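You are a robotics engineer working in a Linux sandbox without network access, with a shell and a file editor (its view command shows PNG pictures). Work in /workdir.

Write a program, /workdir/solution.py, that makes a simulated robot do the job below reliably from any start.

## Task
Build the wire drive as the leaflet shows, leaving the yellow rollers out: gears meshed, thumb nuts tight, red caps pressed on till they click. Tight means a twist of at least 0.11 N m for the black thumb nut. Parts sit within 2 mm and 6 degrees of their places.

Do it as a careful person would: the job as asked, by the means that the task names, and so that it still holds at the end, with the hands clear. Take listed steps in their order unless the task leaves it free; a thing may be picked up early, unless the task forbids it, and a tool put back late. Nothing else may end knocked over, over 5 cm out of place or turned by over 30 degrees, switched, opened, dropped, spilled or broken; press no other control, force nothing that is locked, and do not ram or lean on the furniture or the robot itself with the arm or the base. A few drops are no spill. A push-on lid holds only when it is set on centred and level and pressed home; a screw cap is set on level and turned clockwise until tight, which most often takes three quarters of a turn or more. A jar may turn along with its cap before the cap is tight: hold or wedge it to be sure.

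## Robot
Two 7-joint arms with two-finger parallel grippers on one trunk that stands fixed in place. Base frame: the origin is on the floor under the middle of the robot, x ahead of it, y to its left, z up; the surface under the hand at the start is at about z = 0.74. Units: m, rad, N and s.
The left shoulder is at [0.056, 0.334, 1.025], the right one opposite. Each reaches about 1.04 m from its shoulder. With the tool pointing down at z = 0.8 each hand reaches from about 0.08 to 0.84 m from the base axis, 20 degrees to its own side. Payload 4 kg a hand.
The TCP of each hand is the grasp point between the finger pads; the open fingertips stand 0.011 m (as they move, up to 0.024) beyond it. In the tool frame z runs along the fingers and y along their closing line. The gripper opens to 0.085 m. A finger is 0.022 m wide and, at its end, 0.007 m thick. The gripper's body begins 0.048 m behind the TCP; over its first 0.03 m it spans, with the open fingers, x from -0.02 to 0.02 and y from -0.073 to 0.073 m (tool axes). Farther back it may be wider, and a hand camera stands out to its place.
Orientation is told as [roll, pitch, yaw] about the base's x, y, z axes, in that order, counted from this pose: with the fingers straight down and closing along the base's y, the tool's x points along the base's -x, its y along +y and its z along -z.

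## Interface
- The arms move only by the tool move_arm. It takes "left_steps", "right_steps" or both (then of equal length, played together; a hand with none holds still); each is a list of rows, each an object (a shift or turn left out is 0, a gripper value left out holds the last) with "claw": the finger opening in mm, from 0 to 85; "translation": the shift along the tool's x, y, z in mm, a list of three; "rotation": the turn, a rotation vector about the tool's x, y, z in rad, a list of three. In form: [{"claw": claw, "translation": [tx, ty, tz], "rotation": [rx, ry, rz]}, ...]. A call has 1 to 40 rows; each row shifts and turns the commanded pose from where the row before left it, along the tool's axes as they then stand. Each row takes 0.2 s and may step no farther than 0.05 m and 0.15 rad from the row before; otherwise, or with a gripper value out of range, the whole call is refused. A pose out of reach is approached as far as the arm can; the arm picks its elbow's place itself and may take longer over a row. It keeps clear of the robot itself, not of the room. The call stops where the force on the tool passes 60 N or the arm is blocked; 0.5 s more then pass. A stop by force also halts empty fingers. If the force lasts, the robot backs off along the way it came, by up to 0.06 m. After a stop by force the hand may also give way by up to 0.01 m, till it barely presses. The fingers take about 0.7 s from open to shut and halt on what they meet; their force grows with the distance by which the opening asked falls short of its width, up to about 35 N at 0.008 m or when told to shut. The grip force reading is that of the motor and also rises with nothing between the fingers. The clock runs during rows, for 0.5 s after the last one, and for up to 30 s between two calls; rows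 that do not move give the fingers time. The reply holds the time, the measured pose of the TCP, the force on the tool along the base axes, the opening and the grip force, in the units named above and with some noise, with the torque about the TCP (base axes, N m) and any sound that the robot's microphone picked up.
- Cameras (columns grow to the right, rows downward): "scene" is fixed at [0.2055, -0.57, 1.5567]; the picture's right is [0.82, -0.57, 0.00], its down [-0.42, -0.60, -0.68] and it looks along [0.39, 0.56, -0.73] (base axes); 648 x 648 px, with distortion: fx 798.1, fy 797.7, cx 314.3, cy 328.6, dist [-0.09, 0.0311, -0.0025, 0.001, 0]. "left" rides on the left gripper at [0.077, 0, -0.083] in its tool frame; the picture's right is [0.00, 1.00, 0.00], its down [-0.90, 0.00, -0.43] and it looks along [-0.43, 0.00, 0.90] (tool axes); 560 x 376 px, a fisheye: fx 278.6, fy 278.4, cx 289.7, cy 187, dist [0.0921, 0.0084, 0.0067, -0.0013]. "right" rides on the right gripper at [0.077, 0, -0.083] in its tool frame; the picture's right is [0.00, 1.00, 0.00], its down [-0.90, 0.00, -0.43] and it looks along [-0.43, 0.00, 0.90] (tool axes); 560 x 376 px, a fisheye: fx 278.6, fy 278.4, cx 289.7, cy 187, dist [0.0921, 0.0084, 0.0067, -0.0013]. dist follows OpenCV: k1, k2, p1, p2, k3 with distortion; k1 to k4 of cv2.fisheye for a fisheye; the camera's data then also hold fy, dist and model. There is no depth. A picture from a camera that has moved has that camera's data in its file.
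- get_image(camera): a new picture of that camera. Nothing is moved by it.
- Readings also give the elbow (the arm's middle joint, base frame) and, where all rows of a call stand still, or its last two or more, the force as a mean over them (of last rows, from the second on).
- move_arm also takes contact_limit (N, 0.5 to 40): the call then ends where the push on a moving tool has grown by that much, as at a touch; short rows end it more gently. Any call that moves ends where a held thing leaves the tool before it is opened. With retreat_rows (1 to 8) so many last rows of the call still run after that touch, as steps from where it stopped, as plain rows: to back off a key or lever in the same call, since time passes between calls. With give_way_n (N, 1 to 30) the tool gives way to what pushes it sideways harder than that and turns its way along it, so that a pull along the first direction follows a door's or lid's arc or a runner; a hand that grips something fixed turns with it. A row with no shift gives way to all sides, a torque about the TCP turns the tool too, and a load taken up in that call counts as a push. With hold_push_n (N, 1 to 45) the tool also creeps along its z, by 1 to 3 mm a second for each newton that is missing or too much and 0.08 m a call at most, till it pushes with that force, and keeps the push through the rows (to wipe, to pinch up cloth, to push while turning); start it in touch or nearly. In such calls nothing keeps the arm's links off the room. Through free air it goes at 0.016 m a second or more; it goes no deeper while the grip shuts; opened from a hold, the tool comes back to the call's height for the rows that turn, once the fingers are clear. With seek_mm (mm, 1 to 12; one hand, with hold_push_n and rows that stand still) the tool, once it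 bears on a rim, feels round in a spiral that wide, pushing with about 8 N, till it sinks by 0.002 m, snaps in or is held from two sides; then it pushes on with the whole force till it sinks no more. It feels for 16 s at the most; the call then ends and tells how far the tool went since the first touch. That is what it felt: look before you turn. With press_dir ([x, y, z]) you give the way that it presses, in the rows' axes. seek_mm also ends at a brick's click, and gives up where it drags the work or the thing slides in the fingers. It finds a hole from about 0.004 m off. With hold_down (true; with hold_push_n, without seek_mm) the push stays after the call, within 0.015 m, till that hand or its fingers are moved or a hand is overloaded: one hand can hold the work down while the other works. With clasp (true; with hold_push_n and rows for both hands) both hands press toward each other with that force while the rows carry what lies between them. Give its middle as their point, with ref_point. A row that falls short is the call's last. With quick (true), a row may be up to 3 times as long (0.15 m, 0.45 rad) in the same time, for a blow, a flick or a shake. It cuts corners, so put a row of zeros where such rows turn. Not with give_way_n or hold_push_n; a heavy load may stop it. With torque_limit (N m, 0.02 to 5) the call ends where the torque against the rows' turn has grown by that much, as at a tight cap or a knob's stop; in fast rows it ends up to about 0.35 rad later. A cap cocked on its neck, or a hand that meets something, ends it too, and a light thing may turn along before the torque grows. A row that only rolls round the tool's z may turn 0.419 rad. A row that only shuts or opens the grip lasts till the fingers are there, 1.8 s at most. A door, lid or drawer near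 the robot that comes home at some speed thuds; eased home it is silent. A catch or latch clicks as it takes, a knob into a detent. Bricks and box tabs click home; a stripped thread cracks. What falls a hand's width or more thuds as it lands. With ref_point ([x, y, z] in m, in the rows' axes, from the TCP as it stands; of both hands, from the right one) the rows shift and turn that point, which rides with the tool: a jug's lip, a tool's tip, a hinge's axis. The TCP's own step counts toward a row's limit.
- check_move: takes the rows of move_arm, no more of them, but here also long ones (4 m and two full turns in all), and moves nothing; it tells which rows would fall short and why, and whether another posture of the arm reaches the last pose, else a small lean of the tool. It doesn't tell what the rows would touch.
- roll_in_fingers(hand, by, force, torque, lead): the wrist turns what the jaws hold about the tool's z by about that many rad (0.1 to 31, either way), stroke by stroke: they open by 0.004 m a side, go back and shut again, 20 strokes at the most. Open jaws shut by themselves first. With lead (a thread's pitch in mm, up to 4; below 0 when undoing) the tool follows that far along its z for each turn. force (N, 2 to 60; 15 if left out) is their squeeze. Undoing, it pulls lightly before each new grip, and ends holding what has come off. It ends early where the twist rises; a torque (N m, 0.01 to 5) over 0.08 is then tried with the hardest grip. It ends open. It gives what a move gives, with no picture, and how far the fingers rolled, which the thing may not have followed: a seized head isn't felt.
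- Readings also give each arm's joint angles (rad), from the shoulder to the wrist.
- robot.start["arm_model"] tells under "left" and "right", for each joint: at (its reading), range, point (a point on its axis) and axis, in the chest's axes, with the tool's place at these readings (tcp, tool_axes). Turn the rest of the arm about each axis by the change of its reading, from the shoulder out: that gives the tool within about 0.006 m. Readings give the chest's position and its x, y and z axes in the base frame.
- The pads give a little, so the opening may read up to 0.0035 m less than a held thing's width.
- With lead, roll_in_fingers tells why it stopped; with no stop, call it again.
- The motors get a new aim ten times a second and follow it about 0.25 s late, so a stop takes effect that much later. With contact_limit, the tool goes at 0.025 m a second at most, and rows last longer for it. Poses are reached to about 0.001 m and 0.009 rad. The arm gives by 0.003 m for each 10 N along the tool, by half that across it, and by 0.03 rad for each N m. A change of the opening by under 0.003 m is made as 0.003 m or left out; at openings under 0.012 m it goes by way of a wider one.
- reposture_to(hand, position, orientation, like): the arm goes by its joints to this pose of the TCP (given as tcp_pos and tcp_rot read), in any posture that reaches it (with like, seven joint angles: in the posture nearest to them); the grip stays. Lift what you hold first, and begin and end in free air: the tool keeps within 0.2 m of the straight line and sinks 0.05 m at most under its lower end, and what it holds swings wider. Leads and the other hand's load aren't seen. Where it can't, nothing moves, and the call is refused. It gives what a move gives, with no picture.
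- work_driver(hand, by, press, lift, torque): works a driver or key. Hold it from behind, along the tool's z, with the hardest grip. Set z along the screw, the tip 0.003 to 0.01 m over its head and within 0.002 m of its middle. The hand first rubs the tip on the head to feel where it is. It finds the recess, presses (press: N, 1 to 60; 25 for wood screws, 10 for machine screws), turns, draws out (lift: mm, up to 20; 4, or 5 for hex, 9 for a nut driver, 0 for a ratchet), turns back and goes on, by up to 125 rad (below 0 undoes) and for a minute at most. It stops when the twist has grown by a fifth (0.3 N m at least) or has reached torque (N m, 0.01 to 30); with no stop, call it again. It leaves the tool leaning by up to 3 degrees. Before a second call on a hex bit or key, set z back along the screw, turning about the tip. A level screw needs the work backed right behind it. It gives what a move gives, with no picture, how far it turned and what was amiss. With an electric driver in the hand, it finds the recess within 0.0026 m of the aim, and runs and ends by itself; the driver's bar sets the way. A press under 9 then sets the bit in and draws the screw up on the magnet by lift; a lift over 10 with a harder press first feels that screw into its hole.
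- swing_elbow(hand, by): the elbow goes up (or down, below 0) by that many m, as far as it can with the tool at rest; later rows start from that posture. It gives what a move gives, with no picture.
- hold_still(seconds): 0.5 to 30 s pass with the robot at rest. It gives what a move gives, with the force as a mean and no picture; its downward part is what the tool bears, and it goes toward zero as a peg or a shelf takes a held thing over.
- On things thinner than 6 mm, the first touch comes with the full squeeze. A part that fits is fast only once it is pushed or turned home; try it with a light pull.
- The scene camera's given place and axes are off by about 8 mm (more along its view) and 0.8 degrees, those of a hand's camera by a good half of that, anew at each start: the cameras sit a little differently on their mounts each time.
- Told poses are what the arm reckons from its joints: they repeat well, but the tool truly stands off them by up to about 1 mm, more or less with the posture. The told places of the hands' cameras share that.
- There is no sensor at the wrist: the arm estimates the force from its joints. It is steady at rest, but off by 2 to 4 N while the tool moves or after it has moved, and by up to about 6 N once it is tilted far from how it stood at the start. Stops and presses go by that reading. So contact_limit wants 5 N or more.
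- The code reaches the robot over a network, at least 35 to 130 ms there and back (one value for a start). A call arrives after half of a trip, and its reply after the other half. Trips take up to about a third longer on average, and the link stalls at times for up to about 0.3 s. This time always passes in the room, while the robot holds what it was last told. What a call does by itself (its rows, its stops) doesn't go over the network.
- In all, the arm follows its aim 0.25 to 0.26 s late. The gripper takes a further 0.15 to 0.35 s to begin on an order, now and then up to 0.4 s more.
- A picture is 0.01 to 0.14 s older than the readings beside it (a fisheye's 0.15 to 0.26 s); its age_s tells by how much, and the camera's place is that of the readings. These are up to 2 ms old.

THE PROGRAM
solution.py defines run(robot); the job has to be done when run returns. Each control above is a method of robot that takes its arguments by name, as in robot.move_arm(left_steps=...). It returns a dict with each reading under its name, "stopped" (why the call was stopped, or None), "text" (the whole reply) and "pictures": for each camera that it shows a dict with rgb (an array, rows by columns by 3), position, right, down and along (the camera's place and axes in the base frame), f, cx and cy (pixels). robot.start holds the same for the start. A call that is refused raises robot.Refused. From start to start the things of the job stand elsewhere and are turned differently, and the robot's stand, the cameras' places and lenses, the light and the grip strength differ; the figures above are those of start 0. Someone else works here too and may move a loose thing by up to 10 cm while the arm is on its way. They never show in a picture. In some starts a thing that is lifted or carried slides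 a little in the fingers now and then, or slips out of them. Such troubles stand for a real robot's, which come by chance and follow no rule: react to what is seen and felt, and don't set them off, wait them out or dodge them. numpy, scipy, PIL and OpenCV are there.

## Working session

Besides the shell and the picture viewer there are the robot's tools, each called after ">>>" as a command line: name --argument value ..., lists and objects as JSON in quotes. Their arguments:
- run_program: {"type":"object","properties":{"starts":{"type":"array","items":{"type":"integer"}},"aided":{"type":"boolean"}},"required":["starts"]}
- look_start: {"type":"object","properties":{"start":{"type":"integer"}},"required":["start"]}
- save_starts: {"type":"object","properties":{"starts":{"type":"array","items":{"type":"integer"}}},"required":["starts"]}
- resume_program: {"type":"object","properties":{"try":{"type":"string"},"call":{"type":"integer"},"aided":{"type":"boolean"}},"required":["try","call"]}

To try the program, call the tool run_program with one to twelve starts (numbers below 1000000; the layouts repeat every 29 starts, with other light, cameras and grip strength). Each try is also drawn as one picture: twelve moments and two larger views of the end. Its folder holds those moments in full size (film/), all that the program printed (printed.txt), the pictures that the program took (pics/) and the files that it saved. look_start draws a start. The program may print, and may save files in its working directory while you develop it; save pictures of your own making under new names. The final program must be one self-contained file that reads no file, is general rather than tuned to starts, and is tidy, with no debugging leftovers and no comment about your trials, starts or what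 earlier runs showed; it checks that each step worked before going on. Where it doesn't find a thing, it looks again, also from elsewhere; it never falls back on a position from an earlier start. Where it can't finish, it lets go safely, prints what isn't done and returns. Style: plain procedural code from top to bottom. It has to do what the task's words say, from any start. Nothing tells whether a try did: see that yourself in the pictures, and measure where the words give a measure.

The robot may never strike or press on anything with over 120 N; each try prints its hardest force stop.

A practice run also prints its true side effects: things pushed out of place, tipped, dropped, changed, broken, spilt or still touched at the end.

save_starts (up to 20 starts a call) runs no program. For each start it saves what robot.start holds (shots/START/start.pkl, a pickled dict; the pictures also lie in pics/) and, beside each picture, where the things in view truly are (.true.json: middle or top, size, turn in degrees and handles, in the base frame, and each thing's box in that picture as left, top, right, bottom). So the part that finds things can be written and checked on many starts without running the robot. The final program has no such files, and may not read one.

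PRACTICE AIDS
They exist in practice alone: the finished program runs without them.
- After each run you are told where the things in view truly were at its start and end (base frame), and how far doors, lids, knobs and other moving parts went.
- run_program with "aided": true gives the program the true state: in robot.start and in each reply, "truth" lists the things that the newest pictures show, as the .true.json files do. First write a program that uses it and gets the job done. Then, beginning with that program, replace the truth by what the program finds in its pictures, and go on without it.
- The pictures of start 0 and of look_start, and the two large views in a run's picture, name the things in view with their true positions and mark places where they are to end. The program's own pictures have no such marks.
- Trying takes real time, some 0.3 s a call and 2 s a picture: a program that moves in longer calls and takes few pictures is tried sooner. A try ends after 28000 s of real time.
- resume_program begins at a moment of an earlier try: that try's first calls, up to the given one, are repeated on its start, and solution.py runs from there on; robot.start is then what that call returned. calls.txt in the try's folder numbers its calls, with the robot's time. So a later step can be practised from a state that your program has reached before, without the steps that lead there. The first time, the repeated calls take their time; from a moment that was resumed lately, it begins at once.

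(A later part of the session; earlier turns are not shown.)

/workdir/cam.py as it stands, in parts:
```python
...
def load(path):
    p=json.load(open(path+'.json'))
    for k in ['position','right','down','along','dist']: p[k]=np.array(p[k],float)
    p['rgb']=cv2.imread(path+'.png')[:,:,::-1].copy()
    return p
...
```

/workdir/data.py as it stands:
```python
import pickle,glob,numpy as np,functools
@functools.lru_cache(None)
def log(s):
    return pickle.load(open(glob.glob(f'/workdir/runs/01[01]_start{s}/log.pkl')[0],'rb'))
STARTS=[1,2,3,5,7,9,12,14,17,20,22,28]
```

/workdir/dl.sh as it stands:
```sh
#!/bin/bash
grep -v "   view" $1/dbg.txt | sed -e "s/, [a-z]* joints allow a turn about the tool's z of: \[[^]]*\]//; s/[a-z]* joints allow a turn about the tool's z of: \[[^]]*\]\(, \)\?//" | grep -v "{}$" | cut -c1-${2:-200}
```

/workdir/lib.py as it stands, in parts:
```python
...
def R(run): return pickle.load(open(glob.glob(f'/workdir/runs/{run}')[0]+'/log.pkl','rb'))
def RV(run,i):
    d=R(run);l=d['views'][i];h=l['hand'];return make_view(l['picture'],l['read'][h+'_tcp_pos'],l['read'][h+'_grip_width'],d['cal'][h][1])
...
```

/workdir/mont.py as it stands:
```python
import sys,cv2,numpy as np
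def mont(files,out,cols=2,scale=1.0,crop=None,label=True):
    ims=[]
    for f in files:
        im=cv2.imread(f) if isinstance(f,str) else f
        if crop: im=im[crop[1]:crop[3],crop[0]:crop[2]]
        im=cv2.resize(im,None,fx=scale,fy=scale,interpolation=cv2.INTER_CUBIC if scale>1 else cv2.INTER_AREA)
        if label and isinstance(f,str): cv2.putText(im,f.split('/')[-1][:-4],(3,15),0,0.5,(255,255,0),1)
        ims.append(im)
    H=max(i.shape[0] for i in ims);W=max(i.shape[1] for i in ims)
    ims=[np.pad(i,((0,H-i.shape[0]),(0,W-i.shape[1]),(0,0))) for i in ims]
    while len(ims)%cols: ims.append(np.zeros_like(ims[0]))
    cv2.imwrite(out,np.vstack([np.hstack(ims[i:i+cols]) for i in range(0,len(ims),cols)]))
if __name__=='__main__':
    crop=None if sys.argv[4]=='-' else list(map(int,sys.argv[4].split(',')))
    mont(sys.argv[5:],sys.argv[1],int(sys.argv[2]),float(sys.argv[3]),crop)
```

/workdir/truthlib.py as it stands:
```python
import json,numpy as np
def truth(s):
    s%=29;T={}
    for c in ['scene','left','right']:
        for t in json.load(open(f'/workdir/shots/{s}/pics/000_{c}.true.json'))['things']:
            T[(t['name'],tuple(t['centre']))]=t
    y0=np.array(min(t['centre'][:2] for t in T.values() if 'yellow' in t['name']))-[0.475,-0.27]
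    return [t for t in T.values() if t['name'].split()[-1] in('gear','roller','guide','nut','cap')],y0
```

>>> run_program --starts '[1,9]' --aided true

```text
start 1: the program ran to its end; ended at 1895 s after 718 calls; force stops 5, the hardest at 91 N; side effects: none; picture: runs/022_start1/film.png
truly, at the start (base frame, m): drive gear middle [0.651, 0.209, 0.75], turned 5.0 degrees; grooved blue roller middle [0.436, 0.282, 0.746], turned -138.0 degrees; drive gear middle [0.465, 0.077, 0.75], turned -44.0 degrees; grooved blue roller middle [0.741, 0.082, 0.746], turned -160.0 degrees; drive gear middle [0.56, 0.241, 0.75], turned -110.0 degrees; plain black roller middle [0.418, -0.086, 0.746], turned -77.0 degrees; drive gear middle [0.637, 0.302, 0.75], turned -97.0 degrees; plain black roller middle [0.73, 0.233, 0.746], turned -6.0 degrees; brass wire guide middle [0.322, 0.222, 0.754], turned -117.0 degrees; black thumb nut middle [0.573, 0.33, 0.753], turned 176.0 degrees; red axle cap middle [0.515, 0.182, 0.746], turned -109.0 degrees; black thumb nut middle [0.49, 0.413, 0.753], turned 41.0 degrees; red axle cap middle [0.732, -0.098, 0.746], turned 48.0 degrees; grooved yellow roller middle [0.525, -0.17, 0.746], turned -90.0 degrees; grooved yellow roller middle [0.593, -0.17, 0.746], turned -90.0 degrees
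truly, at the end (base frame, m): drive gear middle [0.593, 0.06, 0.796], turned -1.0 degrees; drive gear middle [0.557, 0.06, 0.796], turned 52.0 degrees; grooved blue roller middle [0.557, 0.061, 0.8], turned 157.0 degrees; drive gear middle [0.557, 0.12, 0.796], turned -92.0 degrees; plain black roller middle [0.593, 0.121, 0.8], turned -88.0 degrees; drive gear middle [0.593, 0.12, 0.796], turned -16.0 degrees; plain black roller middle [0.593, 0.061, 0.8], turned -132.0 degrees; black thumb nut middle [0.557, 0.06, 0.82], turned 146.0 degrees; red axle cap middle [0.596, 0.135, 0.746], turned 73.0 degrees; red axle cap middle [0.732, -0.098, 0.746], turned 48.0 degrees; silver nozzle middle [0.551, -0.48, 0.897], turned -88.0 degrees; burnt insulator middle [0.53, -0.37, 0.746], turned -90.0 degrees; grooved yellow roller middle [0.525, -0.17, 0.746], turned -90.0 degrees; grooved yellow roller middle [0.593, -0.17, 0.746], turned -90.0 degrees; red tray middle [0.58, -0.63, 0.752], turned -90.0 degrees
The blue roller slipped out of the fingers.
  blue roller at [-60  89 -39] tilt 1 (true 0, off 0.5)
  blue roller at [-142   -3  -39] tilt 1 (true 0, off 0.5)
The blue roller slipped out of the fingers.
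  blue roller at [-112  -18  -39] tilt 1 (true 0, off 0.8)
The black roller slipped out of the fingers.
  black roller at [43  2  7] tilt 1 (true 0, off 0.4)
  black roller at [-142   -3  -40] tilt 2 (true 0, off 0.4)
The guide slipped out of the fingers.
  guide at [-298  -19  -39] tilt 90 (true 90, off 0.3)
  guide at [-141  -30  -32] tilt 1 (true 0, off 1.1)
The thumb nut slipped out of the fingers.
  thumb nut at [  2 126 -34] tilt 91 (true 90, off 0.6)
  thumb nut at [-153  -12  -32] tilt 1 (true 0, off 0.5)
The cap slipped out of the fingers.
Stopped, as no cap was found. Not done: cap, cap
real 1619 s, clock 1895, pictures 221

start 9: the program crashed; ended at 190 s after 101 calls; force stops 0; side effects: none; picture: runs/022_start9/film.png
truly, at the start (base frame, m): drive gear middle [0.678, 0.149, 0.75], turned -82.0 degrees; grooved blue roller middle [0.579, 0.221, 0.746], turned 179.0 degrees; drive gear middle [0.633, 0.292, 0.75], turned -36.0 degrees; grooved blue roller middle [0.536, -0.15, 0.746], turned -32.0 degrees; drive gear middle [0.405, 0.14, 0.75], turned -48.0 degrees; plain black roller middle [0.464, 0.046, 0.746], turned 4.0 degrees; drive gear middle [0.79, 0.05, 0.75], turned 63.0 degrees; plain black roller middle [0.532, -0.029, 0.746], turned -104.0 degrees; brass wire guide middle [0.502, 0.202, 0.754], turned 149.0 degrees; black thumb nut middle [0.547, 0.127, 0.753], turned 55.0 degrees; red axle cap middle [0.678, -0.176, 0.746], turned 44.0 degrees; black thumb nut middle [0.555, 0.299, 0.753], turned 171.0 degrees; red axle cap middle [0.459, -0.104, 0.746], turned -13.0 degrees; grooved yellow roller middle [0.575, -0.27, 0.746], turned -90.0 degrees; grooved yellow roller middle [0.643, -0.27, 0.746],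 turned -90.0 degrees
truly, at the end (base frame, m): drive gear middle [0.678, 0.149, 0.75], turned -82.0 degrees; grooved blue roller middle [0.579, 0.221, 0.746], turned 179.0 degrees; drive gear middle [0.5, 0.25, 0.753], turned 85.0 degrees; grooved blue roller middle [0.536, -0.15, 0.746], turned -32.0 degrees; drive gear middle [0.607, 0.02, 0.796], turned -32.0 degrees; plain black roller middle [0.464, 0.046, 0.746], turned 4.0 degrees; drive gear middle [0.79, 0.05, 0.75], turned 63.0 degrees; plain black roller middle [0.532, -0.029, 0.746], turned -104.0 degrees; brass wire guide middle [0.505, 0.201, 0.754], turned 155.0 degrees; black thumb nut middle [0.501, 0.179, 0.753], turned 94.0 degrees; red axle cap middle [0.678, -0.176, 0.746], turned 44.0 degrees; black thumb nut middle [0.555, 0.299, 0.753], turned 171.0 degrees; red axle cap middle [0.459, -0.104, 0.746], turned -13.0 degrees; silver nozzle middle [0.6, -0.58, 0.897], turned -90.0 degrees; burnt insulator middle [0.58, -0.47, 0.746], turned -90.0 degrees; grooved yellow roller middle [0.575, -0.27, 0.746], turned -90.0 degrees
The gear slipped out of the fingers.
  gear at [-126  259  -33] tilt 132 (true 132, off 1.1)
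real 165 s, clock 190, pictures 36
Traceback (most recent call last):
  File "solution.py", line 1656, in run
    try: _run(robot)
         ~~~~^^^^^^^
  File "solution.py", line 1615, in run
    install(bot, step)
    ~~~~~~~^^^^^^^^^^^
  File "solution.py", line 1594, in install
    (fetch if bot.stray is None else recover)(bot, step)
    ~~~~~~~~~~~~~~~~~~~~~~~~~~~~~~~~~~~~~~~~~^^^^^^^^^^^
  File "solution.py", line 1690, in recover
    _recover(bot, step)
    ~~~~~~~~^^^^^^^^^^^
  File "solution.py", line 1571, in recover
    part = find_stray(bot, step[0])
  File "solution.py", line 1693, in find_stray
    part = _find(bot, name)
  File "solution.py", line 1380, in find_stray
    part = follow_up(bot.busy, [look_down_at(bot, bot.busy, bot.stray)], 0.7)
                                ~~~~~~~~~~~~^^^^^^^^^^^^^^^^^^^^^^^^^^
  File "solution.py", line 942, in look_down_at
    winding = np.clip(SIDE[hand] * (bot.arm[hand].pose[3] - azimuth(hand, bot.arm[hand].pose)), 0.3, 4.5)
                      ~~~~^^^^^^
KeyError: None
```

```bash
cd /workdir; ./dl.sh runs/022_start9 230 | tail -22; echo; ./dl.sh runs/022_start1 230 | sed -n '/FORCED/,$p' | grep -v "changed by as much" | cut -c1-210 | head -170
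```

```text
  64.4 PICK gear left [0.404 0.14  0.775 0.52  0.   ] direct True free 6.000 cost 2.098
  86.4 aim gear gear [405.066 139.091 748.937] [ 1.236 -0.833 -1.477] yaw 0.207 fit 0.907 score 0.365 {gear: 1.906}
  90.7 down err [-0.466 -0.491  0.285]
  92.1 held 0.018 shift [ 0.445 -0.202  0.   ] twist 0.007 fit 0.721
  93.9 place ('gear', -18, 30, 0, 0) [0.606 0.019 0.82  0.776 0.   ] free 5.470 cost 3.589
  97.0 entry err [ 0.007 -0.773 39.101] [0.002, -0.002, 0.77]
 101.9 gap 0.101 [ 0.107 -0.373] [0.3, 0.0, 3.2]
 106.2 inspect ('gear', -18, 30, 0, 0) [ 0.272 -0.513 -0.076] 0.009 0.823
 106.2 PICK gear left [0.634 0.295 0.775 0.91  0.   ] direct True free 6.000 cost 2.111
 114.5 aim gear gear [632.836 291.374 748.937] [-0.774 -3.151 -1.477] yaw 0.074 fit 0.901 score 0.368 {gear: 2.686}
 118.7 down err [-0.236  0.426 -0.015]
 120.1 held 0.019 shift [ 0.563 -0.308  0.   ] twist -0.005 fit 0.759
 126.4 FORCED ('gear', -18, -30, 0, 0) 102.119
 131.2 new thing [502.993 173.208 748.937] 1.000
 148.8 holes 0.015 None
 148.8 examine gear [502.993 173.208 738.937] 5 (array([498.407, 177.668, 761.65 ]), np.float64(40.8565557416897), np.float64(0.35555555555555557), np.float32(0.10883987))
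 148.8 new thing [496.281 257.184 748.937] 1.000
 172.9 holes None 1.917
 172.9 examine gear [496.281 257.184 738.937] 5 (array([500.356, 249.589, 752.093]), np.float64(132.116106907604), np.float64(0.831447963800905), np.float32(0.40478262))
 172.9 FOUND gear at [-126  259  -33] tilt 132 (true 132, off 1.1)
 172.9 RESCUE left [0.508 0.252 0.764 0.36  1.   ] end -0.600 width 0.040 free 4.404 cost 7.657
 185.6 travel failed

 240.8 FORCED ('blue roller', -18, 30, 8, 8) 114.038
 273.2 examine plate blue roller 5 None
 273.2 new thing [510.364 164.65  749.271] 0.786
 299.1 examine blue roller [510.364 164.65  739.271] 5 (array([514.666, 180.333, 745.852]), np.float64(1.2341401526797577), np.float64(0.6933333333333334), np.float32(0.47264448))
 309.5 FOUND blue roller at [-60  89 -39] tilt 1 (true 0, off 0.5)
 309.5 PICK blue roller left [0.515 0.18  0.767 1.938 0.   ] direct True free 6.000 cost 5.496
 318.6 aim blue roller blue roller [514.68  180.476 745.271] [ 0.015  0.143 -0.581] yaw -0.008 fit 0.825 score 0.399 {blue roller: 20.023}
 323.3 down err [-0.08  -0.076  0.438]
 325.1 held 0.035 shift [ 0.793 -0.627  0.   ] twist 0.002 fit 0.820
 327.0 place ('blue roller', -18, 30, 8, 8) [0.557 0.121 0.821 0.069 0.   ] free 2.079 cost 6.481
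 331.9 entry err [ 0.469  0.498 31.399] [-0.002, 0.0, 0.066]
 336.0 gap -0.001 [ 0.169 -0.402] [-1.9, 0.6, 3.8]
 340.6 inspect ('blue roller', -18, 30, 8, 8) [-0.267 -0.147  0.278] -0.000 0.843
 340.6 PICK blue roller left [ 0.737  0.083  0.766  0.    -0.15 ] direct False free 6.000 cost 9.667
 348.2 aim blue roller blue roller [740.681  82.616 745.271] [ 0.452 -0.541  0.   ] yaw -0.006 fit 0.820 score 0.567 {blue roller: 4.635, black roller: 0.003}
 352.9 down err [ 0.385 -0.016 -0.445]
 354.8 held 0.035 shift [-0.155  0.056  0.   ] twist -0.003 fit 0.844
 356.6 set down [ 0.429  0.087  0.765  0.4   -0.15 ]
 364.2 set down gap 11.557
 366.2 set down gap -0.243
 371.8 new thing [433.071  87.2   749.271] 1.000
 386.9 examine blue roller [433.071  87.2   739.271] 5 (array([432.514,  87.936, 745.92 ]), np.float64(1.499632329581738), np.float64(0.7231372549019608), np.float32(0.53887796))
 386.9 FOUND blue roller at [-142   -3  -39] tilt 1 (true 0, off 0.5)
 386.9 PICK blue roller left [0.433 0.088 0.767 0.481 0.   ] direct True free 6.000 cost 3.252
 400.6 aim blue roller blue roller [432.799  87.994 745.271] [ 0.285  0.058 -0.649] yaw -0.003 fit 0.816 score 0.594 {blue roller: 21.144}
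 405.3 down err [-0.499  0.006  0.438]
 406.5 held 0.034 shift [-0.52   0.024  0.   ] twist -0.002 fit 0.827
 411.9 FORCED ('blue roller', -18, -30, 8, 8) 96.889
 417.4 new thing [462.922  72.529 749.271] 1.000
 432.2 examine blue roller [462.922  72.529 739.271] 5 (array([462.663,  72.731, 746.066]), np.float64(0.9179887527702012), np.float64(0.7270588235294118), np.float32(0.5288514))
 432.2 FOUND blue roller at [-112  -18  -39] tilt 1 (true 0, off 0.8)
 432.2 PICK blue roller left [0.463 0.073 0.767 0.481 0.   ] direct True free 6.000 cost 3.251
 446.1 aim blue roller blue roller [462.676  72.626 745.271] [ 0.013 -0.105 -0.795] yaw -0.006 fit 0.824 score 0.593 {blue roller: 21.175}
 450.6 down err [-0.276 -0.326 -0.962]
 452.6 held 0.035 shift [ 0.068 -0.331  0.   ] twist 0.001 fit 0.839
 454.5 place ('blue roller', -18, -30, 8, 8) [ 0.557  0.061  0.819 -0.07   0.   ] free 2.079 cost 6.487
 457.5 entry err [-0.436  0.074 30.399] [-0.002, 0.003, -0.066]
 461.6 gap 0.199 [ 0.364 -0.026] [-2.0, 0.4, 4.3]
 466.0 inspect ('blue roller', -18, -30, 8, 8) [0.343 0.021 0.595] -0.001 0.898
 466.0 PICK black roller left [ 0.417 -0.085  0.766  0.13   0.   ] direct True free 6.000 cost 3.198
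 473.8 aim black roller black roller [418.163 -86.22  745.271] [ 0.817 -1.455  0.   ] yaw -0.005 fit 0.827 score 0.404 {black roller: 3.257, thumb nut: 0.055, gear: 0.003}
 478.4 down err [-0.463 -0.28  -0.162]
 479.7 held 0.035 shift [ 0.208 -0.4    0.   ] twist -0.001 fit 0.780
 481.6 place ('black roller', 18, 30, 8, 8) [ 0.592  0.121  0.82  -0.07   0.   ] free 2.701 cost 5.884
 484.9 entry err [-0.044  0.379 30.805] [-0.002, 0.002, -0.066]
 488.9 gap -0.095 [0.056 0.279] [-1.7, 0.0, 2.5]
 493.5 inspect ('black roller', 18, 30, 8, 8) [ 0.456  0.122 -0.747] -0.000 0.737
 493.5 PICK black roller left [0.73  0.234 0.766 0.91  0.   ] direct True free 6.000 cost 4.013
 501.8 aim black roller black roller [730.534 233.494 745.271] [ 0.197 -0.16   0.   ] yaw -0.011 fit 0.773 score 0.410 {black roller: 4.958}
 506.4 down err [-0.434  0.006  0.138]
 507.6 held 0.035 shift [-0.009  0.002  0.   ] twist 0.002 fit 0.800
 513.6 FORCED ('black roller', 18, -30, 8, 8) 89.504
 545.9 examine plate black roller 5 (array([43.031,  1.605,  6.755]), np.float64(0.968413272424642), np.float64(0.7112903225806452), np.float32(0.37274003))
 545.9 FOUND black roller at [43  2  7] tilt 1 (true 0, off 0.4)
 545.9 RESCUE left [0.618 0.095 0.814 1.651 0.4  ] end 0.395 width 0.036 free 2.389 cost 8.033
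 571.0 hover [ 0.751  0.019 -0.009] 0.780
 575.7 down err [ 0.23  -0.244  0.229]
 577.2 held 0.035
 580.7 set down [0.434 0.089 0.768 0.4   0.395]
 589.6 set down gap 11.531
 591.6 set down gap 0.831
 596.5 new thing [432.37   87.903 749.271] 1.000
 611.4 examine black roller [432.37   87.903 739.271] 5 (array([432.823,  88.21 , 745.745]), np.float64(2.3497966829686456), np.float64(0.7145098039215686), np.float32(0.3360917))
 611.4 FOUND black roller at [-142   -3  -40] tilt 2 (true 0, off 0.4)
 611.4 PICK black roller left [0.433 0.088 0.766 0.389 0.   ] direct True free 6.000 cost 3.031
 625.3 aim black roller black roller [432.992  88.079 745.271] [ 0.169 -0.131 -0.474] yaw 0.025 fit 0.812 score 0.410 {black roller: 21.171}
 629.9 down err [0.408 0.221 0.138]
 631.4 held 0.035 shift [-0.011  0.029  0.   ] twist -0.001 fit 0.808
 633.2 place ('black roller', 18, -30, 8, 8) [0.594 0.061 0.82  0.069 0.   ] free 2.701 cost 6.052
 636.3 entry err [ 0.263  0.354 30.701] [-0.002, -0.002, 0.072]
 640.4 gap 0.001 [ 0.263 -0.146] [-0.6, -0.1, 4.1]
 644.8 inspect ('black roller', 18, -30, 8, 8) [ 0.531  0.135 -0.244] 0.000 0.725
 644.8 PICK guide left [0.321 0.224 0.78  1.04  0.   ] direct True free 6.000 cost 0.139
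 652.9 aim guide guide [322.222 221.843 753.271] [ 1.295 -1.993  0.   ] yaw 1.082 fit 0.862 score 0.434 {guide: 1.693}
 656.7 down err [-0.222  0.657 -0.17 ]
 658.0 held 0.012 shift [-0.429  0.387  0.   ] twist -0.007 fit 0.737
 663.1 FORCED ('guide', 0, 0, 8, 8) 81.915
 668.4 new thing [280.509  70.951 749.271] 1.000
 685.1 holes 0.469 0.038
 685.1 examine guide [280.509  70.951 739.271] 5 (array([276.688,  71.965, 745.907]), np.float64(89.52194618928975), np.float64(0.8129117259552042), np.float32(0.4597717))
 685.1 FOUND guide at [-298  -19  -39] tilt 90 (true 90, off 0.3)
 685.1 RESCUE right [ 0.28   0.075  0.768 -2.418 -0.2  ] end 1.000 width 0.020 free 6.000 cost 4.711
 707.8 hover [ 0.155  0.487 -0.234] 0.914
 712.5 down err [-0.362  0.172  0.078]
 714.6 held 0.020
 716.4 set down [ 0.438  0.046  0.767 -1.2    1.   ]
 725.9 set down gap 11.509
 728.0 set down gap 0.009
 734.2 new thing [434.417  58.047 749.619] 1.000
 751.4 holes 0.001 None
 751.4 examine guide [434.417  58.047 739.619] 5 (array([433.57 ,  59.917, 753.68 ]), np.float64(0.681915993774221), np.float64(0.9355263157894737), np.float32(0.5170826))
 751.4 FOUND guide at [-141  -30  -32] tilt 1 (true 0, off 1.1)
 751.4 PICK guide left [0.434 0.06  0.78  0.377 0.   ] direct True free 6.000 cost 0.376
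 773.2 aim guide guide [433.27   59.778 753.271] [-0.299 -0.139 -0.409] yaw 0.376 fit 1.000 score 0.546 {guide: 21.304}
 777.2 down err [-0.17  -0.078 -0.17 ]
 778.4 held 0.012 shift [0.209 0.013 0.   ] twist 0.008 fit 0.849
 780.4 place ('guide', 0, 0, 8, 8) [0.575 0.09  0.834 1.56  0.   ] free 6.000 cost 0.151
 784.1 entry err [-0.139  0.419 31.1  ] [0.0, 0.002, 1.56]
 788.1 gap -0.000 [ 0.061 -0.381] [-1.5, 0.6, 3.3]
 793.1 inspect ('guide', 0, 0, 8, 8) [-0.095 -0.292 -0.336] -0.013 0.895
 793.1 PICK thumb nut left [0.49  0.415 0.78  1.17  0.   ] direct True free 6.000 cost 0.004
 801.5 aim thumb nut thumb nut [489.135 413.609 752.271] [-1.001 -1.084  0.   ] yaw 0.018 fit 0.689 score 0.367 {thumb nut: 3.183}
 805.0 down err [-0.035  0.291 -0.514]
 807.0 held 0.024 shift [ 0.302 -0.13   0.   ] twist 0.003 fit 0.752
 810.7    call 399 move_arm {heard: thud}
 812.4 FORCED ('thumb nut', -18, 30, 20.8, 26.5) 117.975
 817.7 new thing [569.121 215.123 749.271] 1.000
 832.4 holes -0.003 0.625
 832.4 examine thumb nut [569.121 215.123 739.271] 5 (array([576.542, 217.269, 751.744]), np.float64(91.00231360390829), np.float64(0.7096385542168675), np.float32(0.36238223))
 832.4 FOUND thumb nut at [  2 126 -34] tilt 91 (true 90, off 0.6)
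 832.4 RESCUE left [0.564 0.218 0.77  3.059 0.6  ] end -0.600 width 0.024 free 2.562 cost 11.415
 843.5 hover [ 0.307 -0.234 -0.215] 0.702
 848.0 down err [0.411 0.035 0.196]
 850.0 held 0.024
 851.8 set down [ 0.42   0.083  0.774  0.4   -0.6  ]
 863.4 set down gap 11.146
 865.7 set down gap 2.546
 871.1 new thing [421.838  79.729 749.271] 1.000
 886.2 holes -0.002 None
 886.2 examine thumb nut [421.838  79.729 739.271] 5 (array([421.304,  79.337, 752.935]), np.float64(0.6726698787787648), np.float64(0.7619047619047619), np.float32(0.47809714))
 886.2 FOUND thumb nut at [-153  -12  -32] tilt 1 (true 0, off 0.5)
 886.2 PICK thumb nut left [0.421 0.079 0.781 0.37  0.   ] direct True free 6.000 cost 0.004
 900.0 aim thumb nut thumb nut [421.074  79.621 752.271] [-0.23   0.284 -0.663] yaw -0.002 fit 0.689 score 0.378 {thumb nut: 21.284}
 903.6 down err [-0.374 -0.021 -0.014]
 905.5 held 0.024 shift [0.013 0.085 0.   ] twist 0.002 fit 0.714
 907.4 place ('thumb nut', -18, 30, 20.8, 26.5) [0.557 0.121 0.853 0.593 0.   ] free 6.000 cost 0.001
 910.1 entry err [-0.239  0.163 18.699] [0.0, -0.002, 0.59]
 913.0 gap -0.101 [ 0.261 -0.437] [-2.2, 0.7, 5.0]
 913.0 dev in fingers thumb nut [ 0.496 -0.488 -0.751] tilt 13.462 0.731 0.387
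 913.0    call 450 roll_in_fingers {fingers rolled: 13.788, strokes: 5}
 974.8 rolled 13.788 [ 0.557  0.12   0.852 -0.622  0.   ] [-0.224 -1.242  1.986] 0.035
 974.8    call 451 roll_in_fingers {fingers rolled: 12.566, strokes: 5}
1035.0 rolled 12.566 [ 0.557  0.12   0.851 -0.625 -0.002] [ 0.376 -0.742  0.286] 0.035
1035.0    call 452 roll_in_fingers {stopped: the twist at the wrist rose to the torque asked for, fingers rolled: 10.996, strokes: 6}
1101.8 rolled 10.996 [0.556 0.12  0.849 1.454 0.011] [-0.324 -0.342 -1.114] 0.035
1104.9 inspect ('thumb nut', -18, 30, 20.8, 26.5) [-0.205 -0.247 -0.022] 0.004 0.796
1111.7 PICK thumb nut left [0.573 0.331 0.78  1.04  0.   ] direct True free 6.000 cost 0.007
1119.9 aim thumb nut thumb nut [572.648 330.428 752.271] [-0.742 -0.218  0.   ] yaw -0.008 fit 0.728 score 0.386 {thumb nut: 7.845}
1123.4 down err [-0.248 -0.128 -1.114]
1125.2 held 0.024 shift [0.436 0.083 0.   ] twist 0.001 fit 0.781
1127.2 place ('thumb nut', -18, -30, 20.8, 26.5) [0.556 0.061 0.852 0.488 0.   ] free 6.000 cost 0.002
1130.4 entry err [-0.791 -0.61  30.201] [0.002, -0.002, 0.487]
1134.5 gap 0.501 [ 0.409 -0.61 ] [-0.3, -0.9, 6.4]
1134.5 dev in fingers thumb nut [ 0.536 -0.399 -0.794] tilt 4.872 0.724 0.346
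1134.5    call 471 roll_in_fingers {fingers rolled: 13.788, strokes: 5}
1195.6 rolled 13.788 [ 0.557  0.06   0.851 -0.729 -0.007] [-0.185 -0.542  0.886] 0.035
1195.6    call 472 roll_in_fingers {fingers rolled: 12.566, strokes: 5}
1255.5 rolled 12.566 [ 0.556  0.061  0.849 -0.724 -0.012] [-0.385  0.058 -0.814] 0.035
1255.5    call 473 roll_in_fingers {stopped: the twist at the wrist rose to the torque asked for, fingers rolled: 11.449, strokes: 6}
1322.9 rolled 11.449 [0.557 0.061 0.848 1.276 0.01 ] [ 0.515  0.558 -2.614] 0.035
1326.1 inspect ('thumb nut', -18, -30, 20.8, 26.5) [-0.122 -0.12   0.046] -0.002 0.767
1332.6 PICK cap left [0.597 0.245 0.767 0.78  0.   ] direct True free 6.000 cost 0.276
1339.9 aim cap cap [596.892 244.973 745.271] [-0.027  0.186  0.   ] yaw 0.003 fit 0.962 score 0.535 {cap: 5.077}
1344.6 down err [-0.492  0.727 -0.868]
1346.5 held 0.023 shift [-0.657  0.117  0.   ] twist -0.002 fit 0.835
1349.7    call 489 move_arm {heard: thud}
1351.4 FORCED ('cap', 18, 30, 20.8, 21.8) 106.031
1384.0 examine plate cap 5 None
1468.4 new thing [789.79  250.67  749.271] 0.362
1487.4 examine cap [789.79  250.67  739.271] 5 None
1487.4 new thing [794.153 206.894 749.271] 0.357
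1524.0 examine cap [794.153 206.894 739.271] 5 None
1524.0 new thing [804.365 112.737 749.271] 0.370
1560.6 examine cap [804.365 112.737 739.271] 5 None
1560.6 new thing [803.449 174.878 749.271] 0.224
1583.8 examine cap [803.449 174.878 739.271] 5 None
1583.8 new thing [ 530.411 -362.147  749.619] 0.300
1612.1    call 614 move_arm {stopped: stopped in row 1 (right hand): the force on the tool passed its limit at 62 N (the readings are from after the stop); the commanded pose is now the measured one, stops so f
1613.1    call 615 move_arm {stops so far: 1, the hardest at 62 N}
1614.3    call 616 reposture_to {stops so far: 1, the hardest at 62 N}
```

```bash
cd /workdir && ./dl.sh runs/022_start1 260 | sed -n '/^1583.8/,$p' | grep -v "stops so far: ., the hardest at .. N}$" | cut -c1-250 | head -40; grep "  view" runs/022_start1/dbg.txt | awk '$1>1350 && $1<1390' | cut -c1-120; grep -A6 "RESCUE" runs/022_start9/dbg.txt | cut -c1-400;  python3 - <<'E'
from lib import *
d=R('022_start1')
idx=[i for i,l in enumerate(d['views']) if 1350<l['read']['clock']<1390]
print(idx)
ims=[RV('022_start1',i).rgb[:,:,::-1].astype(np.uint8) for i in idx[:6]]
cv2.imwrite('v/a.png',np.vstack([np.hstack(ims[:3]),np.hstack(ims[3:6])]))
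print([t for t in d['views'][idx[1]]['truth'] if 'cap' in t['name']], d['cal']['left'][0])
E
```

```text
1583.8 examine cap [803.449 174.878 739.271] 5 None
1583.8 new thing [ 530.411 -362.147  749.619] 0.300
1612.1    call 614 move_arm {stopped: stopped in row 1 (right hand): the force on the tool passed its limit at 62 N (the readings are from after the stop); the commanded pose is now the measured one, stops so far: 1, the hardest at 62 N, stopped in r
1631.8 examine cap [ 530.411 -362.147  739.619] 5 None
1631.8 new thing [242.507 265.738 749.271] 0.067
1657.2 examine cap [242.507 265.738 739.271] 4 None
1657.2 new thing [ 580.003 -561.326  749.619] 0.423
1667.4    call 631 move_arm {stopped: stopped in row 9 (right hand): the force on the tool passed its limit at 91 N (the readings are from after the stop); the commanded pose is now the measured one, stops so far: 2, the hardest at 91 N, stopped in r
1674.0    call 634 move_arm {stopped: stopped in row 9 (right hand): the force on the tool passed its limit at 75 N (the readings are from after the stop); the commanded pose is now the measured one, stops so far: 3, the hardest at 91 N, stopped in r
1676.8    call 636 move_arm {stopped: stopped in row 4 (right hand): the force on the tool passed its limit at 72 N (the readings are from after the stop); the commanded pose is now the measured one, stops so far: 4, the hardest at 91 N, stopped in r
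1682.9    call 639 move_arm {stopped: stopped in row 8 (right hand): the force on the tool passed its limit at 76 N (the readings are from after the stop); the commanded pose is now the measured one, stops so far: 5, the hardest at 91 N, stopped in r
1686.0    call 641 move_arm {stopped: stopped in row 16 (right hand): the arm was blocked (hand on something outside); the commanded pose is now the measured one, stops so far: 6, the hardest at 91 N, stopped in row 16 (right hand): the arm was block
1697.9    call 644 move_arm {stopped: stopped in row 18 (right hand): the arm was blocked (hand on something outside); the commanded pose is now the measured one, stops so far: 7, the hardest at 91 N, stopped in row 18 (right hand): the arm was block
1702.1    call 646 move_arm {stopped: stopped in row 7 (right hand): the arm was blocked (hand on something outside); the commanded pose is now the measured one, stops so far: 8, the hardest at 91 N, stopped in row 7 (right hand): the arm was blocked
1712.3    call 649 move_arm {stopped: stopped in row 24 (right hand): the arm was blocked (hand on something outside); the commanded pose is now the measured one, stops so far: 9, the hardest at 91 N, stopped in row 24 (right hand): the arm was block
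1717.6    call 651 move_arm {stopped: stopped in row 8 (right hand): the arm was blocked (hand on something outside); the commanded pose is now the measured one, stops so far: 10, the hardest at 91 N, stopped in row 8 (right hand): the arm was blocke
1720.1    call 652 move_arm {stops so far: 10, the hardest at 91 N}
1721.3    call 653 reposture_to {stops so far: 10, the hardest at 91 N}
1730.3    call 654 move_arm {stops so far: 10, the hardest at 91 N}
1738.5 examine cap [ 580.003 -561.326  739.619] 5 None
1738.5 new thing [ 691.824 -483.803  749.619] 0.278
1738.5    call 656 move_arm {stops so far: 10, the hardest at 91 N}
1747.9    call 657 move_arm {stops so far: 10, the hardest at 91 N}
1749.4    call 659 move_arm {stops so far: 10, the hardest at 91 N}
1752.5    call 661 move_arm {stops so far: 10, the hardest at 91 N}
1755.5    call 663 move_arm {stops so far: 10, the hardest at 91 N}
1758.6    call 665 move_arm {stops so far: 10, the hardest at 91 N}
1761.6 examine cap [ 691.824 -483.803  739.619] 5 None
1761.6 new thing [ 619.96  -302.252  749.619] 0.000
1761.6    call 667 move_arm {stops so far: 10, the hardest at 91 N}
1770.9    call 668 move_arm {stops so far: 10, the hardest at 91 N}
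1772.6    call 670 move_arm {stops so far: 10, the hardest at 91 N}
1775.7    call 672 move_arm {stops so far: 10, the hardest at 91 N}
1778.7    call 674 move_arm {stops so far: 10, the hardest at 91 N}
1781.2    call 675 move_arm {stops so far: 10, the hardest at 91 N}
1782.6    call 676 reposture_to {stops so far: 10, the hardest at 91 N}
1789.7    call 677 move_arm {stops so far: 10, the hardest at 91 N}
1795.7    call 679 move_arm {stops so far: 10, the hardest at 91 N}
1798.7 examine cap [ 619.96  -302.252  739.619] 5 None
1798.7 new thing [ 712.135 -502.629  749.619] 0.093
1356.7    view 134 call 493 ['look_down_at', 'look_from'] [-0.023, 0.757, -0.524, 1.255, 0.375, 1.22, 2.011]
1359.4    view 135 call 495 ['views_round', 'look_from'] [0.241, 0.513, -0.442, 1.885, 0.974, 0.517, 1.883]
1362.4    view 136 call 497 ['views_round', 'look_from'] [0.627, 0.777, -0.199, 1.314, 0.672, 1.241, 1.121]
1365.5    view 137 call 499 ['views_round', 'look_from'] [0.569, 1.14, -0.049, 0.511, 0.288, 1.927, 0.518]
1381.0    view 138 call 504 ['views_round', 'look_from'] [0.323, 1.154, -0.017, 0.485, -0.164, 1.97, -0.393]
1384.0    view 139 call 506 ['views_round', 'look_from'] [0.169, 0.826, 0.056, 1.187, -0.531, 1.335, -1.073]
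 172.9 RESCUE left [0.508 0.252 0.764 0.36  1.   ] end -0.600 width 0.040 free 4.404 cost 7.657
 185.6 travel failed
[134, 135, 136, 137, 138, 139]
[{'name': 'red axle cap', 'centre': [0.596, 0.135, 0.746], 'size': [0.023, 0.023, 0.012], 'yaw': 73.0, 'tilt': 0, 'foot_top_z': [0.74, 0.752]}, {'name': 'red axle cap', 'centre': [0.732, -0.098, 0.746], 'size': [0.023, 0.023, 0.012], 'yaw': 48.0, 'tilt': 0, 'foot_top_z': [0.74, 0.752]}] [ 0.57  0.09  0.79 -0.  ]
```

View /workdir/v/a.png

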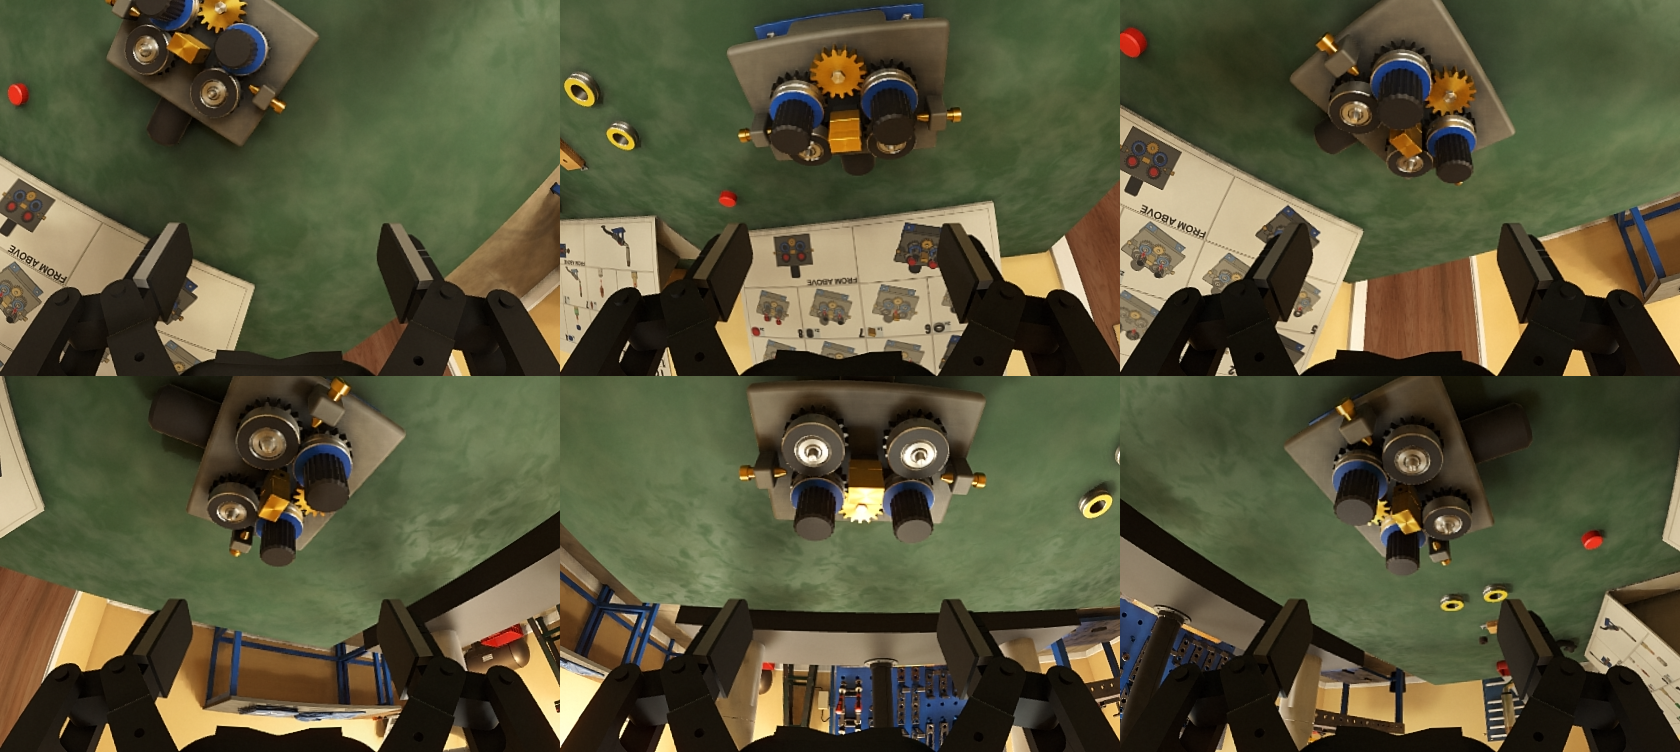

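```bash
cd /workdir && python3 - <<'E'
from lib import *
d=R('022_start1')
idx=[i for i,l in enumerate(d['views']) if 1585<l['read']['clock']<1665]
for i in idx: l=d['views'][i];print(i,l['read']['clock'],l['hand'],l['read'][l['hand']+'_tcp_pos'],l['read'][l['hand']+'_tcp_rot'])
ims=[RV('022_start1',i).rgb[:,:,::-1].astype(np.uint8) for i in idx[:2]]
b=np.uint8(d['bare'])[::-1,::-1]*200
b=cv2.cvtColor(cv2.resize(b,(560,385),interpolation=cv2.INTER_NEAREST),cv2.COLOR_GRAY2BGR)[:376]
import glob
f=sorted(glob.glob('runs/022_start1/film/*'));print(f)
sc=cv2.resize(cv2.imread('shots/1/pics/000_scene.png')[272:648,88:648],(560,376))
cv2.imwrite('v/a.png',np.vstack([np.hstack(ims),np.hstack([b,sc])]))
print(np.array([CAL[k][0][:2] for k in CAL if k[1]=='left']).T)
E
```

```text
182 1599.9 right [0.5101, -0.3542, 0.8854] [0.003, -0.503, -0.363]
183 1602.9 right [0.528, -0.3399, 0.8853] [0.007, -0.499, -1.468]
184 1606.0 right [0.5491, -0.3509, 0.8844] [0.005, -0.497, -2.569]
185 1609.0 right [0.5498, -0.3735, 0.8853] [0.002, -0.503, 2.611]
186 1631.8 right [0.5282, -0.3827, 0.8852] [0.0, -0.498, 1.52]
187 1646.9 left [0.2966, 0.2638, 0.8843] [0.0, 0.25, -0.04]
188 1649.9 left [0.28, 0.3316, 0.8848] [0.002, 0.498, 1.065]
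189 1654.2 left [0.2543, 0.2476, 0.8851] [-0.002, -0.503, 2.159]
190 1657.2 left [0.2639, 0.2686, 0.8844] [0.002, -0.496, -3.02]
['runs/022_start1/film/00_0s.png', 'runs/022_start1/film/01_61s.png', 'runs/022_start1/film/02_102s.png', 'runs/022_start1/film/03_161s.png', 'runs/022_start1/film/04_255s.png', 'runs/022_start1/film/05_367s.png', 'runs/022_start1/film/06_569s.png', 'runs/022_start1/film/07_742s.png', 'runs/022_start1/film/08_975s.png', 'runs/022_start1/film/09_1323s.png', 'runs/022_start1/film/10_1558s.png', 'runs/022_start1/film/11_1895s.png']
[[ 0.57  0.58  0.52  0.57  0.57  0.62  0.57  0.52  0.57  0.52  0.62  0.62]
 [ 0.09 -0.01  0.09  0.04 -0.01 -0.01 -0.01 -0.01 -0.01 -0.06  0.14  0.04]]
```

View /workdir/v/a.png

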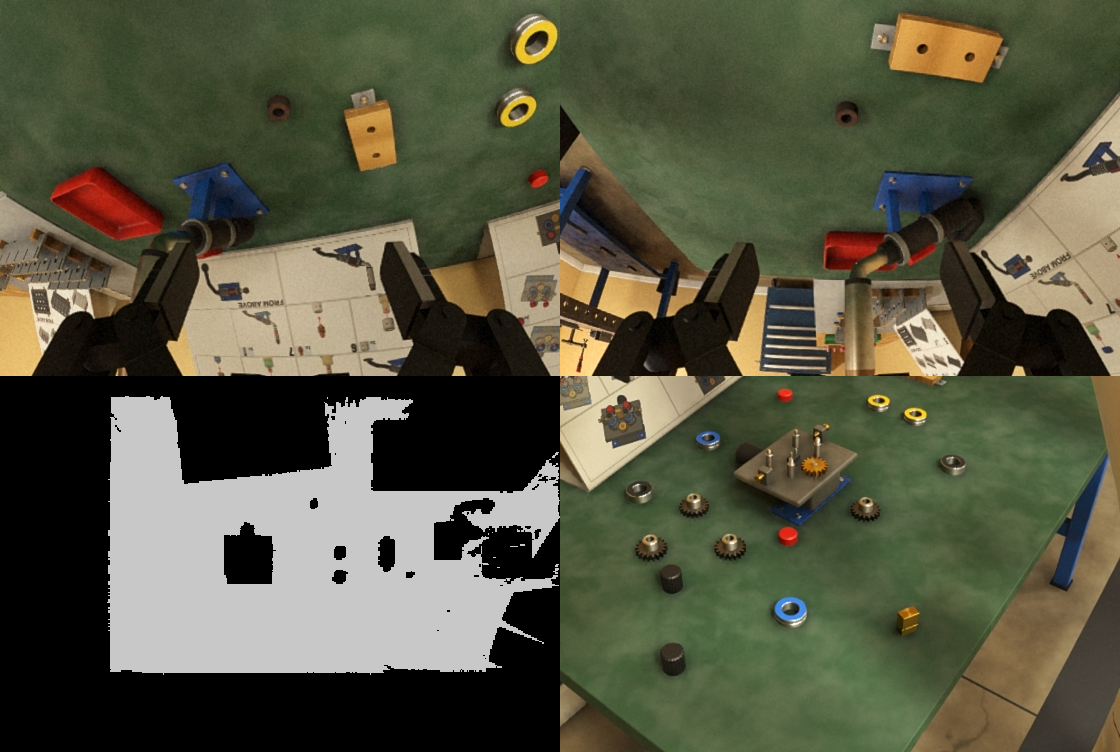

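```bash
cd /workdir && tail -8 runs/022_start9/calls.txt | cut -c1-300; cat exp/kin.py; python3 - <<'E'
import pickle,numpy as np
from lib import *
k=pickle.load(open('runs/021_start0/kin.pkl','rb'));print(type(k),len(k));print(k[0])
l=R('022_start9')['views'][-1];print(l['read']['left_tcp_pos'],l['read']['left_tcp_rot'],l['read']['left_joint angles'])
s=pickle.load(open('shots/0/start.pkl','rb'))
for j in s['arm_model']['left']['joints'] if 'joints' in s['arm_model']['left'] else [s['arm_model']['left']]: print(j)
E
```

```text
94 170.0 s move_arm
95 170.1 s get_image
96 172.9 s move_arm
97 173.0 s get_image
98 184.1 s move_arm
99 185.6 s move_arm
100 186.4 s move_arm
101 190.3 s reposture_to
def _run(robot):
    arms = {hand: SimpleNamespace(position=np.zeros(3), axes=DOWN, pose=np.zeros(5), plate=None, mount=np.r_[CAMERA_IN_TOOL @ CAMERA_AXES, 0.0, 0.0, 0.0]) for hand in HANDS}
    bot = SimpleNamespace(robot=robot, read=robot.start, arm=arms, table=TABLE_GUESS, busy=None, held=None, parts=[], built=[], bare=np.zeros(GRID.shape[:2], bool), pinion_tooth=0.0)
    dev_start(bot)
    for hand in HANDS:
        follow_reading(bot, hand, 1); park(bot, hand)
    hand = 'left'; arm = bot.arm[hand]; out = []
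    for pt in [(.36, .2), (.42, .05), (.5, .25), (.58, .12), (.7, .2), (.5, -.1)]:
        for w in (.3, .9, 1.5, 2.1, 2.7, 3.3, 3.9, 4.5):
            for lean in (-.65, -.45, .45, .7, 1.0):
                pose = np.array([*pt, .88, yaw_at(hand, pt, w), lean]); low = at_height(pose, .765)
                if max(stretch(hand, pose), stretch(hand, low)) > REACH + .01: out.append((pt, w, lean, stretch(hand, low), None)); continue
                p, a, rows = arm.position, arm.axes, []
                for q in [arm.pose + s * (pose - arm.pose) for s in np.linspace(0, 1, 11)[1:]] + [low]:
                    b = tool_axes(q); rows.append({'translation': (1000 * (q[:3] - p) @ a).tolist(), 'rotation': Rotation.from_matrix(a.T @ b).as_rotvec().tolist()}); p, a = q[:3], b
                r = robot.check_move(left_steps=rows)
                out.append((pt, w, lean, stretch(hand, low), r['text']))
    pickle.dump(out, open('kin.pkl', 'wb'))
    print({k: str(v)[:300] for k, v in r.items() if not k.startswith(('left_', 'right_', 'chest'))})
    print([(j['range']) for j in robot.start['arm_model']['left']['joints']] if 'joints' in robot.start['arm_model']['left'] else str(robot.start['arm_model']['left'])[:900])
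<class 'list'> 240
((0.36, 0.2), 0.3, -0.65, np.float64(0.15861264310543294), 'left hand would fall short: row 9, 10, 11 (row 9: joint 4 at its end (1 is at the shoulder); short by 0.024 m and 0.122 rad; no clear posture reaches the last pose from here; it does with the tool turned by [0.175, 0.175, 0.105] rad about the base axes)')
[0.5, 0.2781, 0.8853] [-0.003, -0.501, -1.747] [0.398, 0.808, 1.007, 1.714, -1.011, 1.515, -0.457]
{'at': [-0.76794, 0.44523, -1.26728, 1.51041, 0.42412, 1.49697, 2.63876], 'range': [[-3.05433, 3.05433], [-2.19911, 2.19911], [-3.05433, 3.05433], [0.03491, 2.53073], [-3.05433, 3.05433], [-2.04204, 2.04204], [-3.05433, 3.05433]], 'point': [[0.06, 0.33, -0.1284], [0.0563, 0.3339, 0.0], [0.117, 0.4014, 0.1899], [0.1796, 0.4592, 0.3824], [0.3591, 0.3539, 0.3696], [0.4516, 0.3029, 0.3617], [0.4515, 0.3027, 0.1943]], 'axis': [[0.0, 0.0, -1.0], [-0.6947, 0.7193, 0.0], [0.3098, 0.2992, 0.9025], [0.4119, 0.8133, -0.411], [0.8741, -0.4801, -0.074], [0.4813, 0.8765, -0.0007], [-0.0005, -0.0005, -1.0]], 'slides': [False, False, False, False, False, False, False], 'tcp': [0.4514, 0.3026, 0.0522], 'tool_axes': [[-1.0, -0.0007, 0.0005], [-0.0007, 1.0, -0.0005], [-0.0005, -0.0005, -1.0]]}
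```

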